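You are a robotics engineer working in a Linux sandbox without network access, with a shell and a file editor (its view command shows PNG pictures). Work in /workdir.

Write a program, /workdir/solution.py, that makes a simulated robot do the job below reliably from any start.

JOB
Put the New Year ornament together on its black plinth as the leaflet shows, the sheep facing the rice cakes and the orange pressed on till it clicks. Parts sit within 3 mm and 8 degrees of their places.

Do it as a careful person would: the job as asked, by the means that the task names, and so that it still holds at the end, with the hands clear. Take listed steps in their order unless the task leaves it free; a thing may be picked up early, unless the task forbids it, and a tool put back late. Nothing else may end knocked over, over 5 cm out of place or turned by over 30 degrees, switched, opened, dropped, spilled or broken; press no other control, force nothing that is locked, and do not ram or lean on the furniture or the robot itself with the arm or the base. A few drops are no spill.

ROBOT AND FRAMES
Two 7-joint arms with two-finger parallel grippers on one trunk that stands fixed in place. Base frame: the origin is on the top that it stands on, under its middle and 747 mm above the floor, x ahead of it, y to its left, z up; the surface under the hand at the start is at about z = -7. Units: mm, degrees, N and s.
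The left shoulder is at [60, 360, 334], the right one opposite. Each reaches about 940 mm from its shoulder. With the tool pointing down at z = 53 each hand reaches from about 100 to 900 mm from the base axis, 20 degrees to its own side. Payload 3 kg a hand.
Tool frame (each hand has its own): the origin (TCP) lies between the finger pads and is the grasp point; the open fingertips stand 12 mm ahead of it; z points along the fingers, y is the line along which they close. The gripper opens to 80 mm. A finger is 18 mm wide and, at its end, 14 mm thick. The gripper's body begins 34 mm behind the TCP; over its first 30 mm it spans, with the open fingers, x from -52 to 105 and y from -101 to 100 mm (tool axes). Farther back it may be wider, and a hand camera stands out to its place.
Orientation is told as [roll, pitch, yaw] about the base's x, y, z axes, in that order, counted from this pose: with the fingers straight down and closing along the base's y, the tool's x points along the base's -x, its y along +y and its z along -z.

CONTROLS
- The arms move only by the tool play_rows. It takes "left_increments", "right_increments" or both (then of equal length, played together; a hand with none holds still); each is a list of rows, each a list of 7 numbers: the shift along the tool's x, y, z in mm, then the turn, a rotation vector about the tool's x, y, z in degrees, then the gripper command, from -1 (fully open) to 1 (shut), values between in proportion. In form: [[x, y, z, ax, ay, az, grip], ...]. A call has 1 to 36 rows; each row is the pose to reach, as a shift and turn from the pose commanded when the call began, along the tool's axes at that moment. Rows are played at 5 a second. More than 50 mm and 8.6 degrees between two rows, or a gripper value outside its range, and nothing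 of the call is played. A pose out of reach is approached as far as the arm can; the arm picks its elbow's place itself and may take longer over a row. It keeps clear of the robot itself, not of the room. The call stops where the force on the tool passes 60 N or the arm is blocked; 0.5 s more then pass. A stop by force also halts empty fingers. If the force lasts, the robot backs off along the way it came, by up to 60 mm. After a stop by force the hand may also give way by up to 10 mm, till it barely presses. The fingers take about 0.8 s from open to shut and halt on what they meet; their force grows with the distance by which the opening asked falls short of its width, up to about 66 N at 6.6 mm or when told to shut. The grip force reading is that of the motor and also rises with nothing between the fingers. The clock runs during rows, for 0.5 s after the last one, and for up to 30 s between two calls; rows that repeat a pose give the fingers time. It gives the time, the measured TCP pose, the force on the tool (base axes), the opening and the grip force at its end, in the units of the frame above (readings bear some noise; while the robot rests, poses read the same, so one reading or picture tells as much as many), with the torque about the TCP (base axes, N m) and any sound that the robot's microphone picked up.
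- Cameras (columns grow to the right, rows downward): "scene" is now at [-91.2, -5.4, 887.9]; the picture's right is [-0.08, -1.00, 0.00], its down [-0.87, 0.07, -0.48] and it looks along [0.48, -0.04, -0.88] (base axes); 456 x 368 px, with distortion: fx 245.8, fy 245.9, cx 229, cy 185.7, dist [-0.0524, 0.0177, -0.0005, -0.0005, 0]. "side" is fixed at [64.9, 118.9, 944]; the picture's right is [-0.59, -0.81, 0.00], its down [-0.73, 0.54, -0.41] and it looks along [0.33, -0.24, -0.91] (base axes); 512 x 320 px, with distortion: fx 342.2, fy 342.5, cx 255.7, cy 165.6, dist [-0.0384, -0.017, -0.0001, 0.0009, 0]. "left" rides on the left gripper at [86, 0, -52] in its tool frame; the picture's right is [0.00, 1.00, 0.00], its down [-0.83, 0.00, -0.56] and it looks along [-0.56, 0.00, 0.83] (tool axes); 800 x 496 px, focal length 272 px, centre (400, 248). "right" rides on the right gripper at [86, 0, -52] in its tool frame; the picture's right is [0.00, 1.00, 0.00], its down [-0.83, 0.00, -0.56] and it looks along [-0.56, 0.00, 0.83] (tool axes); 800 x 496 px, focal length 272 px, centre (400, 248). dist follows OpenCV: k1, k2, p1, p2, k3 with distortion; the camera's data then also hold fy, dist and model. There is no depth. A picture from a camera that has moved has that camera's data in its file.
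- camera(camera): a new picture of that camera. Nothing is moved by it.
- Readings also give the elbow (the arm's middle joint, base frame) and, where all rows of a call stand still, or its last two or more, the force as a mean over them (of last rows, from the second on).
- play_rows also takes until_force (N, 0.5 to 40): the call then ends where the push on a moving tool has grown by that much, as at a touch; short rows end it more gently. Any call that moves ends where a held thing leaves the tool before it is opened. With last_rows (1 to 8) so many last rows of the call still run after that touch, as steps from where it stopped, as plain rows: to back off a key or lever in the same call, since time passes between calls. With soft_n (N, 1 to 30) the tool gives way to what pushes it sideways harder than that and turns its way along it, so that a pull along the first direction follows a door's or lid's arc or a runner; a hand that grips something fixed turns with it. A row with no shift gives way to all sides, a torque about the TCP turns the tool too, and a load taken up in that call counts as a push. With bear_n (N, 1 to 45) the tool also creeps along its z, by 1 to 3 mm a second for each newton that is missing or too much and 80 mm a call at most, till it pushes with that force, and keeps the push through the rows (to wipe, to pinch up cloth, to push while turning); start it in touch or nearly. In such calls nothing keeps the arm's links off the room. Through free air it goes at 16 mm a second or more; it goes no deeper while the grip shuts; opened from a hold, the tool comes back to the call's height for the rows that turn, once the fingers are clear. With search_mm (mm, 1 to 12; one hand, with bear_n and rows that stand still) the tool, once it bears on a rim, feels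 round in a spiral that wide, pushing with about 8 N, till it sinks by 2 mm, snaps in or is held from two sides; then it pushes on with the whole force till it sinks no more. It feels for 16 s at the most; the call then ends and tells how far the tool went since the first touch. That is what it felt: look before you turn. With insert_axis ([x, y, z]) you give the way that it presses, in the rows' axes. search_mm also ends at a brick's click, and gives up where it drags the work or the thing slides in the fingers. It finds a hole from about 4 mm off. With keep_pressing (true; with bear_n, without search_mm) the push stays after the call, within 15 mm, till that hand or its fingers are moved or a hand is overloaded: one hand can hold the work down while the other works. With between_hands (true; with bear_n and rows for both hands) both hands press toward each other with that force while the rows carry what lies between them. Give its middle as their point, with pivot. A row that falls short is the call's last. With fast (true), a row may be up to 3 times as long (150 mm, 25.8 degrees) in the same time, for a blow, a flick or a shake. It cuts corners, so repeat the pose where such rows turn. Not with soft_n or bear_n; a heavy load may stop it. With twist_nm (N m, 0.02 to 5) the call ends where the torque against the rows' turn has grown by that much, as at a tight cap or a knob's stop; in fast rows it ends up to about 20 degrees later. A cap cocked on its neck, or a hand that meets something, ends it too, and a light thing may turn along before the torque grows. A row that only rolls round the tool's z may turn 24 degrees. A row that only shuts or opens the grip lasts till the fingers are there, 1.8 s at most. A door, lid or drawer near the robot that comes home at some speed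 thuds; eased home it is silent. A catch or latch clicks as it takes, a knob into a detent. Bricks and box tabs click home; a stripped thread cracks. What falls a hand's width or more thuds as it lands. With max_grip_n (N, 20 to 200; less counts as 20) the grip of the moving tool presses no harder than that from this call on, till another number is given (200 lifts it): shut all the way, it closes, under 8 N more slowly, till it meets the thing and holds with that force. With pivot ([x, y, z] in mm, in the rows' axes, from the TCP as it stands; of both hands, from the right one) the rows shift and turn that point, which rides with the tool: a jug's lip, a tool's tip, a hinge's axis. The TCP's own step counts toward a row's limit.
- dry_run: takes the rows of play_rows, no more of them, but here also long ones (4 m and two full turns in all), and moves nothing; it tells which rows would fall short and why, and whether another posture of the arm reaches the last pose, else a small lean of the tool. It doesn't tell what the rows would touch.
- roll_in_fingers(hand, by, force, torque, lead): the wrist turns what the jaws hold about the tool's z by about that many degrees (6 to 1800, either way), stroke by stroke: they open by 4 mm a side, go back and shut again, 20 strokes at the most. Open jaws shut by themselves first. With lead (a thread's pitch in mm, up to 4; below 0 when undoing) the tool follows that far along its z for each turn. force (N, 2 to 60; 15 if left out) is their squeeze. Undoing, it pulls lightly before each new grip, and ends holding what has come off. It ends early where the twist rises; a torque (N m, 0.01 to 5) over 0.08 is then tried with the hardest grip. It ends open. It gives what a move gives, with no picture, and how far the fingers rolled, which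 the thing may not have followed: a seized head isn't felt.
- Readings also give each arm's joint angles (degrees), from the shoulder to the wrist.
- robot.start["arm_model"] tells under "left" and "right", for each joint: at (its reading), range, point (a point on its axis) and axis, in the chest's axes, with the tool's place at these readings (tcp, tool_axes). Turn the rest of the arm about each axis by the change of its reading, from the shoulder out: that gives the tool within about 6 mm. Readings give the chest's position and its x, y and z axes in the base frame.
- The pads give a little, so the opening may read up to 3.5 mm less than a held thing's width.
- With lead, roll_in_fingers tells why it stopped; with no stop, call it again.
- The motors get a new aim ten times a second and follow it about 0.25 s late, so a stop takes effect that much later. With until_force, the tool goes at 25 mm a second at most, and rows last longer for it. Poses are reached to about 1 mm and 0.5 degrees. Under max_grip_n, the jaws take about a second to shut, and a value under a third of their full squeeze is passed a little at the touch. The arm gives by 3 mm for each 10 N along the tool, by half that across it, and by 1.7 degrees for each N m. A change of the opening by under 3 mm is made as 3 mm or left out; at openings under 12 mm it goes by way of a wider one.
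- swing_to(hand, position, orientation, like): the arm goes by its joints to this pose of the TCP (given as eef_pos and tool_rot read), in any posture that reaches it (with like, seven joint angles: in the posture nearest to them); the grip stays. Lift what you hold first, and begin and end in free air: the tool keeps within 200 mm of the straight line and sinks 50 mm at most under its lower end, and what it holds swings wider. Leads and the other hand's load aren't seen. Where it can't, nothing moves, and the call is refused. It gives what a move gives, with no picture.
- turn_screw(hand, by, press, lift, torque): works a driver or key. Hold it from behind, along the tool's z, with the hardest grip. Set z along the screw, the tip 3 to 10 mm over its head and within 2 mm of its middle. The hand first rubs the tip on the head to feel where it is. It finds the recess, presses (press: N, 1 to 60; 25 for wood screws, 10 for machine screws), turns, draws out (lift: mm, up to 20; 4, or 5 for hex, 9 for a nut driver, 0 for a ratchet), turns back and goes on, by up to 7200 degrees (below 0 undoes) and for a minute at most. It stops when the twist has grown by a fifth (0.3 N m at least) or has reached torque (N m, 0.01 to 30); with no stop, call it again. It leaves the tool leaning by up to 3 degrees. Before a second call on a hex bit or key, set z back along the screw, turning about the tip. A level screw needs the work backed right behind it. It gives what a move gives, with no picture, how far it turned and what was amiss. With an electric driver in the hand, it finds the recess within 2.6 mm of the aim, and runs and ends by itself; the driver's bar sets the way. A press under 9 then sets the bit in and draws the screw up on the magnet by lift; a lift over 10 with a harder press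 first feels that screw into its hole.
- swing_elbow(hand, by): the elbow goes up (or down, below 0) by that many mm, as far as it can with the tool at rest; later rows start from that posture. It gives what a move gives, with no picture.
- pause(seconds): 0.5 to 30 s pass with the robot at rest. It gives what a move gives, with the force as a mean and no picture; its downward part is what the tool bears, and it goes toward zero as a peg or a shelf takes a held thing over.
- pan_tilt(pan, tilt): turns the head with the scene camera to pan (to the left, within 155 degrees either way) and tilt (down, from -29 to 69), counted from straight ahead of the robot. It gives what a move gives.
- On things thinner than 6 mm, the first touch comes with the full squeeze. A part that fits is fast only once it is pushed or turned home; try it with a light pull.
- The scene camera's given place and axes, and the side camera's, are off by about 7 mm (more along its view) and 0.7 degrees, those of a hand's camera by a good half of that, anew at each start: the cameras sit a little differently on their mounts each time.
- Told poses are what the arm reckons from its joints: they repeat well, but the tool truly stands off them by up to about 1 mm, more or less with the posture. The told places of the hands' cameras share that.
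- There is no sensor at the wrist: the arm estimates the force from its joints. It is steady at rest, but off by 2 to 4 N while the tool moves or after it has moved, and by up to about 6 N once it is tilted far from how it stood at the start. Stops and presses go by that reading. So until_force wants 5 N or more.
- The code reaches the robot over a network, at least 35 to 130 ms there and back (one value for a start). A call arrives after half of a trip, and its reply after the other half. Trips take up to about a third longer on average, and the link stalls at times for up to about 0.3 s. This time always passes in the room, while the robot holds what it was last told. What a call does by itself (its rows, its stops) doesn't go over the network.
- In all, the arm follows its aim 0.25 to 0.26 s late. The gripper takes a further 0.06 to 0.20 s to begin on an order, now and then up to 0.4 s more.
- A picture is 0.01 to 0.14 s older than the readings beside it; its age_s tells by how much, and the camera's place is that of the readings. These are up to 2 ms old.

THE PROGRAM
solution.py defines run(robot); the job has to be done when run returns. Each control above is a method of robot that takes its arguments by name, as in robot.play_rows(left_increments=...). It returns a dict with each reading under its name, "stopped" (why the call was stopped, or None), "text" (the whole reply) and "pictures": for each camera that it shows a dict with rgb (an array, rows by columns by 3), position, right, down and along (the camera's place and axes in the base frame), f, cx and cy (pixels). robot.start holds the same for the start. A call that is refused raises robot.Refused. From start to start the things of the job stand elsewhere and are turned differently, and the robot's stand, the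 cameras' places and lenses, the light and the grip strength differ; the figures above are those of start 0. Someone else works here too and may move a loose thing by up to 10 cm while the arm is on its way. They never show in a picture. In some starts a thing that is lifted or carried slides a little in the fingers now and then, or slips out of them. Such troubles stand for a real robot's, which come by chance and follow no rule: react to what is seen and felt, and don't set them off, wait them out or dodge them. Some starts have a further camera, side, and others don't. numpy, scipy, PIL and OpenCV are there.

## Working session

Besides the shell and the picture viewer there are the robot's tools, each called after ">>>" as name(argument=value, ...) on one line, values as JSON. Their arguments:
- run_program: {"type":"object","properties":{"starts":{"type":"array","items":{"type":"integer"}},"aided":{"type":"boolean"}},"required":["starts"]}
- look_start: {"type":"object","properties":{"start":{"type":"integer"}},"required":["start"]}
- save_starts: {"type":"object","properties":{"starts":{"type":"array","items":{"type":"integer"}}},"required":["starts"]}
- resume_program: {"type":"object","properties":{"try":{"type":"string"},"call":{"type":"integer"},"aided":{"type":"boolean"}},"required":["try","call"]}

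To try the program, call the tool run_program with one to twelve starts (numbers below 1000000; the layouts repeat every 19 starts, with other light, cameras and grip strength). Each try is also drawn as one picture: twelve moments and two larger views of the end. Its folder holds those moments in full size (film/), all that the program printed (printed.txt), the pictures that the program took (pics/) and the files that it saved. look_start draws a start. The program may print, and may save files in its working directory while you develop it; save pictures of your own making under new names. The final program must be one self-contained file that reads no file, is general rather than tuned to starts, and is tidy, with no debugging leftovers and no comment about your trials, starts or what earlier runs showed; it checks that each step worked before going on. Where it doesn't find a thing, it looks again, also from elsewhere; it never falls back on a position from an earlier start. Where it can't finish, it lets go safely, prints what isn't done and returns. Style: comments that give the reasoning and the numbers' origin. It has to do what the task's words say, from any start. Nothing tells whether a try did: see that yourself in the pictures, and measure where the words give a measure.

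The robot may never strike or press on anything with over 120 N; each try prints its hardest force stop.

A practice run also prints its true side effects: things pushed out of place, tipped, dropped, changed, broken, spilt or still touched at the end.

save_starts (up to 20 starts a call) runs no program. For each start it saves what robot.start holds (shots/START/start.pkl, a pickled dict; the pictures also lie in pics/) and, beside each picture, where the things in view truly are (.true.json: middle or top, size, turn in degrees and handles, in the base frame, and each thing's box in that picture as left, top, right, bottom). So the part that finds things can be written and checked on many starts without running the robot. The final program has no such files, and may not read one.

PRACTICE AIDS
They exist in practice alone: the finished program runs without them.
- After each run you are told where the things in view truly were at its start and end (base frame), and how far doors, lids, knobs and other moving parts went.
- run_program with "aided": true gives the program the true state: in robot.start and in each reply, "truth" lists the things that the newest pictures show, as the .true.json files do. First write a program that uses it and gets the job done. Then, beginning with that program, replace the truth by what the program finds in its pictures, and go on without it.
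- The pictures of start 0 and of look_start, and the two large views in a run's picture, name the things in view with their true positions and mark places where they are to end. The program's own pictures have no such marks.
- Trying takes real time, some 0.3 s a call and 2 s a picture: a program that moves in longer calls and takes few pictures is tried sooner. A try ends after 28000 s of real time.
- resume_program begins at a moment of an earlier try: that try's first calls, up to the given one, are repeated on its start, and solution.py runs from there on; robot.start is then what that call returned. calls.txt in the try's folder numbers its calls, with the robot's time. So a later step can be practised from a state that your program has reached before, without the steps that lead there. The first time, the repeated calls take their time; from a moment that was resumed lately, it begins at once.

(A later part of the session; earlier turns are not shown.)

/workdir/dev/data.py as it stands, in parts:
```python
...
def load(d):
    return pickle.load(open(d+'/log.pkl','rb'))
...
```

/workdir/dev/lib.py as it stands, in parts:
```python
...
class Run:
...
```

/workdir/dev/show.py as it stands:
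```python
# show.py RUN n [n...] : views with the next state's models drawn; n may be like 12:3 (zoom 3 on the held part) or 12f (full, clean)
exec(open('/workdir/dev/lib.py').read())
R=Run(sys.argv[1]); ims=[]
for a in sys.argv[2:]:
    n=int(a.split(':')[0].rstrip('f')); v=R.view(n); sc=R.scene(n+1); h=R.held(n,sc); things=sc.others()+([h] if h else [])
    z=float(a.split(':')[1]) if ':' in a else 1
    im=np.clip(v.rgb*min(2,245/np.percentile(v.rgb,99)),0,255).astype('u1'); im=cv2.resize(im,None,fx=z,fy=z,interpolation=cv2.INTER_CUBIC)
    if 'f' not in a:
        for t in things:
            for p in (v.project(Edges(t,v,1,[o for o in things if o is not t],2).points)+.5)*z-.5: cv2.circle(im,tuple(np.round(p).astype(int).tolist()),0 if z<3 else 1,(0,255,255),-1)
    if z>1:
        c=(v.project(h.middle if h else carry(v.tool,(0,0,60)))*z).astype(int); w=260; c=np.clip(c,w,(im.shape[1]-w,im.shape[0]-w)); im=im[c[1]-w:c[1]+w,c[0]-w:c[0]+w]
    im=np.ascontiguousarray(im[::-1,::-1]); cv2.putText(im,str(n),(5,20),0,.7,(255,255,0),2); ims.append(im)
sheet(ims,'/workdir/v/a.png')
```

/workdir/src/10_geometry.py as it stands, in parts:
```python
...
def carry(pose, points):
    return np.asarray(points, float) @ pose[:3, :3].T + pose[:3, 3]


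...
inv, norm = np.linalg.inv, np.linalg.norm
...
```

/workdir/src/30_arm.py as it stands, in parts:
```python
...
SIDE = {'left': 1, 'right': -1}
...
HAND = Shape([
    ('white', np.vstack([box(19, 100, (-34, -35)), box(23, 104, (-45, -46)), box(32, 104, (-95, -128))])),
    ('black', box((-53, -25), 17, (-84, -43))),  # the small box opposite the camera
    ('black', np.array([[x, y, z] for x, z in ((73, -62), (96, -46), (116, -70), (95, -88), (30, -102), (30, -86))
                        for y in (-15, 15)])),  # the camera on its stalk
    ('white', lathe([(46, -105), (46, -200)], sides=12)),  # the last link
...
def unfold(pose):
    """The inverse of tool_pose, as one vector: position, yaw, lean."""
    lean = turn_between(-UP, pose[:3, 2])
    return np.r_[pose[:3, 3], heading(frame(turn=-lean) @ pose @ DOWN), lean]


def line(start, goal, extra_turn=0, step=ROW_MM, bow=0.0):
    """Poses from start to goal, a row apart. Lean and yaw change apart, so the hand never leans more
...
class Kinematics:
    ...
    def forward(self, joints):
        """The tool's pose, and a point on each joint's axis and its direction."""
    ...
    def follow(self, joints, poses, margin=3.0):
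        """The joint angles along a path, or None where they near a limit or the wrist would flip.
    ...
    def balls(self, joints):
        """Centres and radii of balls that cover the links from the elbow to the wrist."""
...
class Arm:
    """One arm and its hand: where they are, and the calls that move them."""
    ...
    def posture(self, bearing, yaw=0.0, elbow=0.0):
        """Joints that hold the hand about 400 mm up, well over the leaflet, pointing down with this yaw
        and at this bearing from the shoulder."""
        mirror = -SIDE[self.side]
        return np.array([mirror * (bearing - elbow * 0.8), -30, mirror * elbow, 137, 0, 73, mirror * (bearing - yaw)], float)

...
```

View /workdir/v/a.png

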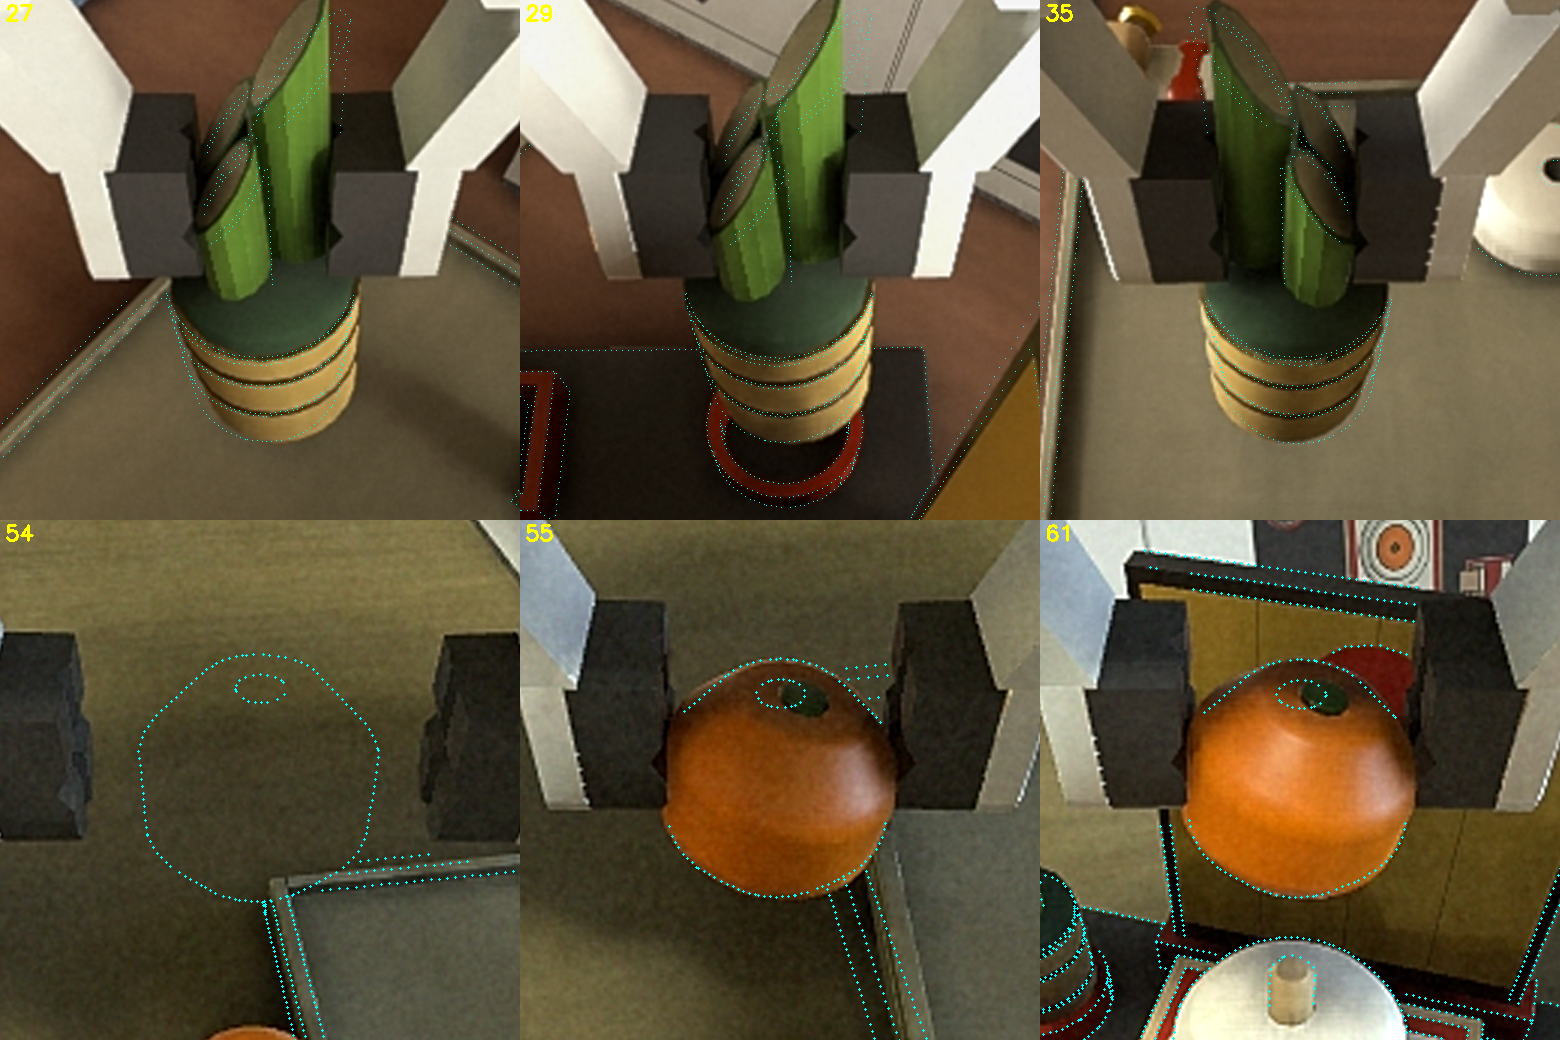

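```bash
cd /workdir && export OMP_NUM_THREADS=1 OPENBLAS_NUM_THREADS=1 && cat > /tmp/a5.py <<'E'
exec(open('/workdir/dev/lib.py').read())
for d,n,pos in (('011_start5',43,(193.1,164.6,192.5)),('011_start8',72,(188.6,-242.3,252.5)),('011_start10',51,(185.1,177.2,252.1))):
    R=Run(d); r=R.recs[n]; st=pickle.load(open(f"shots/{d.split('start')[1]}/start.pkl",'rb')); arm=Arm(NS(start=st),r['side'])
    P=r['pose'].copy(); P[:3,3]=pos; q=arm.model.follow(r['joints'],line(r['pose'],P),0)[-1]
    c,rad=arm.model.balls(q); o=np.array([60,-360*SIDE[r['side']]])
    pts=carry(P,HAND.cloud); dd=norm(pts[:,:2]-o,axis=1)
    print(d,unfold(P),q.round())
    print('  hand',[(z,dd[abs(pts[:,2]-z)<20].min(initial=999).round(), np.degrees(np.arctan2(*(pts[np.where(abs(pts[:,2]-z)<20,dd,999).argmin(),:2]-o)[::-1])).round()) for z in range(200,480,40)])
    k=(norm(c[:,:2]-o,axis=1)-rad).argsort()[:2]; print('  balls',k,c[k].round().tolist(),(norm(c[:,:2]-o,axis=1)-rad)[k])
    print('  parked',arm.model.forward(arm.posture(50*SIDE[r['side']]))[0][:3,3],arm.model.forward(arm.posture(50*SIDE[r['side']]))[1][[3,5]].round().tolist())
E
python /tmp/a5.py | sed 's/np.float64//g'
```

```text
011_start5 [ 193.1   164.6   192.5  -166.05    7.01  -28.97    0.  ] [ 72.   8.   8. 133. -51.  37. -73.]
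  hand [(200, (127.0), (-56.0)), (240, (118.0), (-73.0)), (280, (117.0), (-76.0)), (320, (118.0), (-68.0)), (360, (176.0), (-78.0)), (400, (189.0), (-73.0)), (440, (999.0), (-78.0))]
  balls [4 5] [[89.0, 139.0, 379.0], [193.0, 103.0, 422.0]] [160.47 234.45]
  parked [ 312.37 -661.01  408.58] [[4.0, -294.0, 649.0], [256.0, -594.0, 616.0]]
011_start8 [ 188.6  -242.3   252.5   162.37    9.17   28.56   -0.  ] [  39.   32.   39.   93.    5.   77. -123.]
  hand [(200, (999.0), (46.0)), (240, (231.0), (18.0)), (280, (101.0), (11.0)), (320, (101.0), (10.0)), (360, (114.0), (7.0)), (400, (142.0), (7.0)), (440, (190.0), (24.0))]
  balls [5 4] [[203.0, -215.0, 489.0], [291.0, -275.0, 439.0]] [148.63 183.97]
  parked [312.58 660.89 408.67] [[4.0, 294.0, 649.0], [256.0, 594.0, 616.0]]
011_start10 [185.1  177.2  252.1  -96.33  15.16  -1.19   0.  ] [  70.    1.    7.  135.    5.   29. -191.]
  hand [(200, (999.0), (-68.0)), (240, (999.0), (-68.0)), (280, (164.0), (-81.0)), (320, (153.0), (-38.0)), (360, (150.0), (-36.0)), (400, (176.0), (-83.0)), (440, (212.0), (-60.0))]
  balls [4 6] [[181.0, 121.0, 460.0], [81.0, 64.0, 434.0]] [205.82 241.6 ]
  parked [ 312.41 -660.91  408.54] [[4.0, -294.0, 649.0], [256.0, -594.0, 616.0]]
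```

View /workdir/runs/011_start8/film.png

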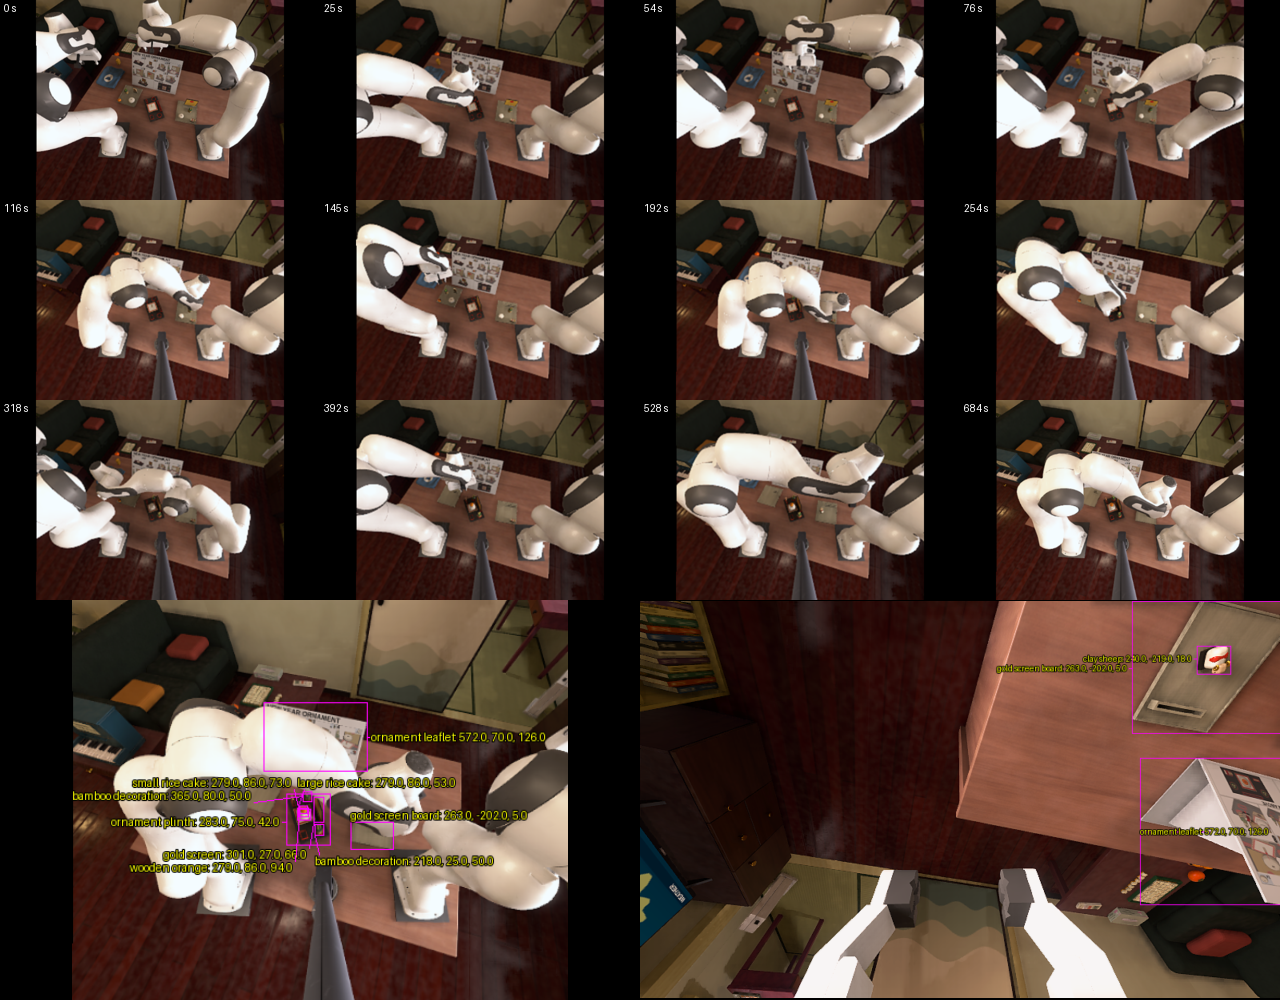

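```bash
cd /workdir && export OMP_NUM_THREADS=1 OPENBLAS_NUM_THREADS=1 && python dev/show.py 011_start8 79 81; python - <<'E'
exec(open('/workdir/dev/lib.py').read())
R=Run('011_start8')
for n in (79,80,81): print(unfold(R.recs[n]['pose']),[(t['centre'],t['yaw'],t['tilt']) for t in R.recs[n]['truth'] if 'sheep' in t['name']])
E
```

```text
[ 233.9  -219.1    62.8  -159.2     0.09    0.04   -0.  ] [([239.0, -217.0, 59.0], -159.0, 0)]
[ 235.3  -218.3   145.4    20.8     0.06    0.13   -0.  ] [([240.0, -217.0, 18.0], -160.0, 0)]
[ 234.3  -218.5    89.9    20.8    -0.04    0.09    0.  ] [([261.0, -172.0, 18.0], -157.0, 0)]
```

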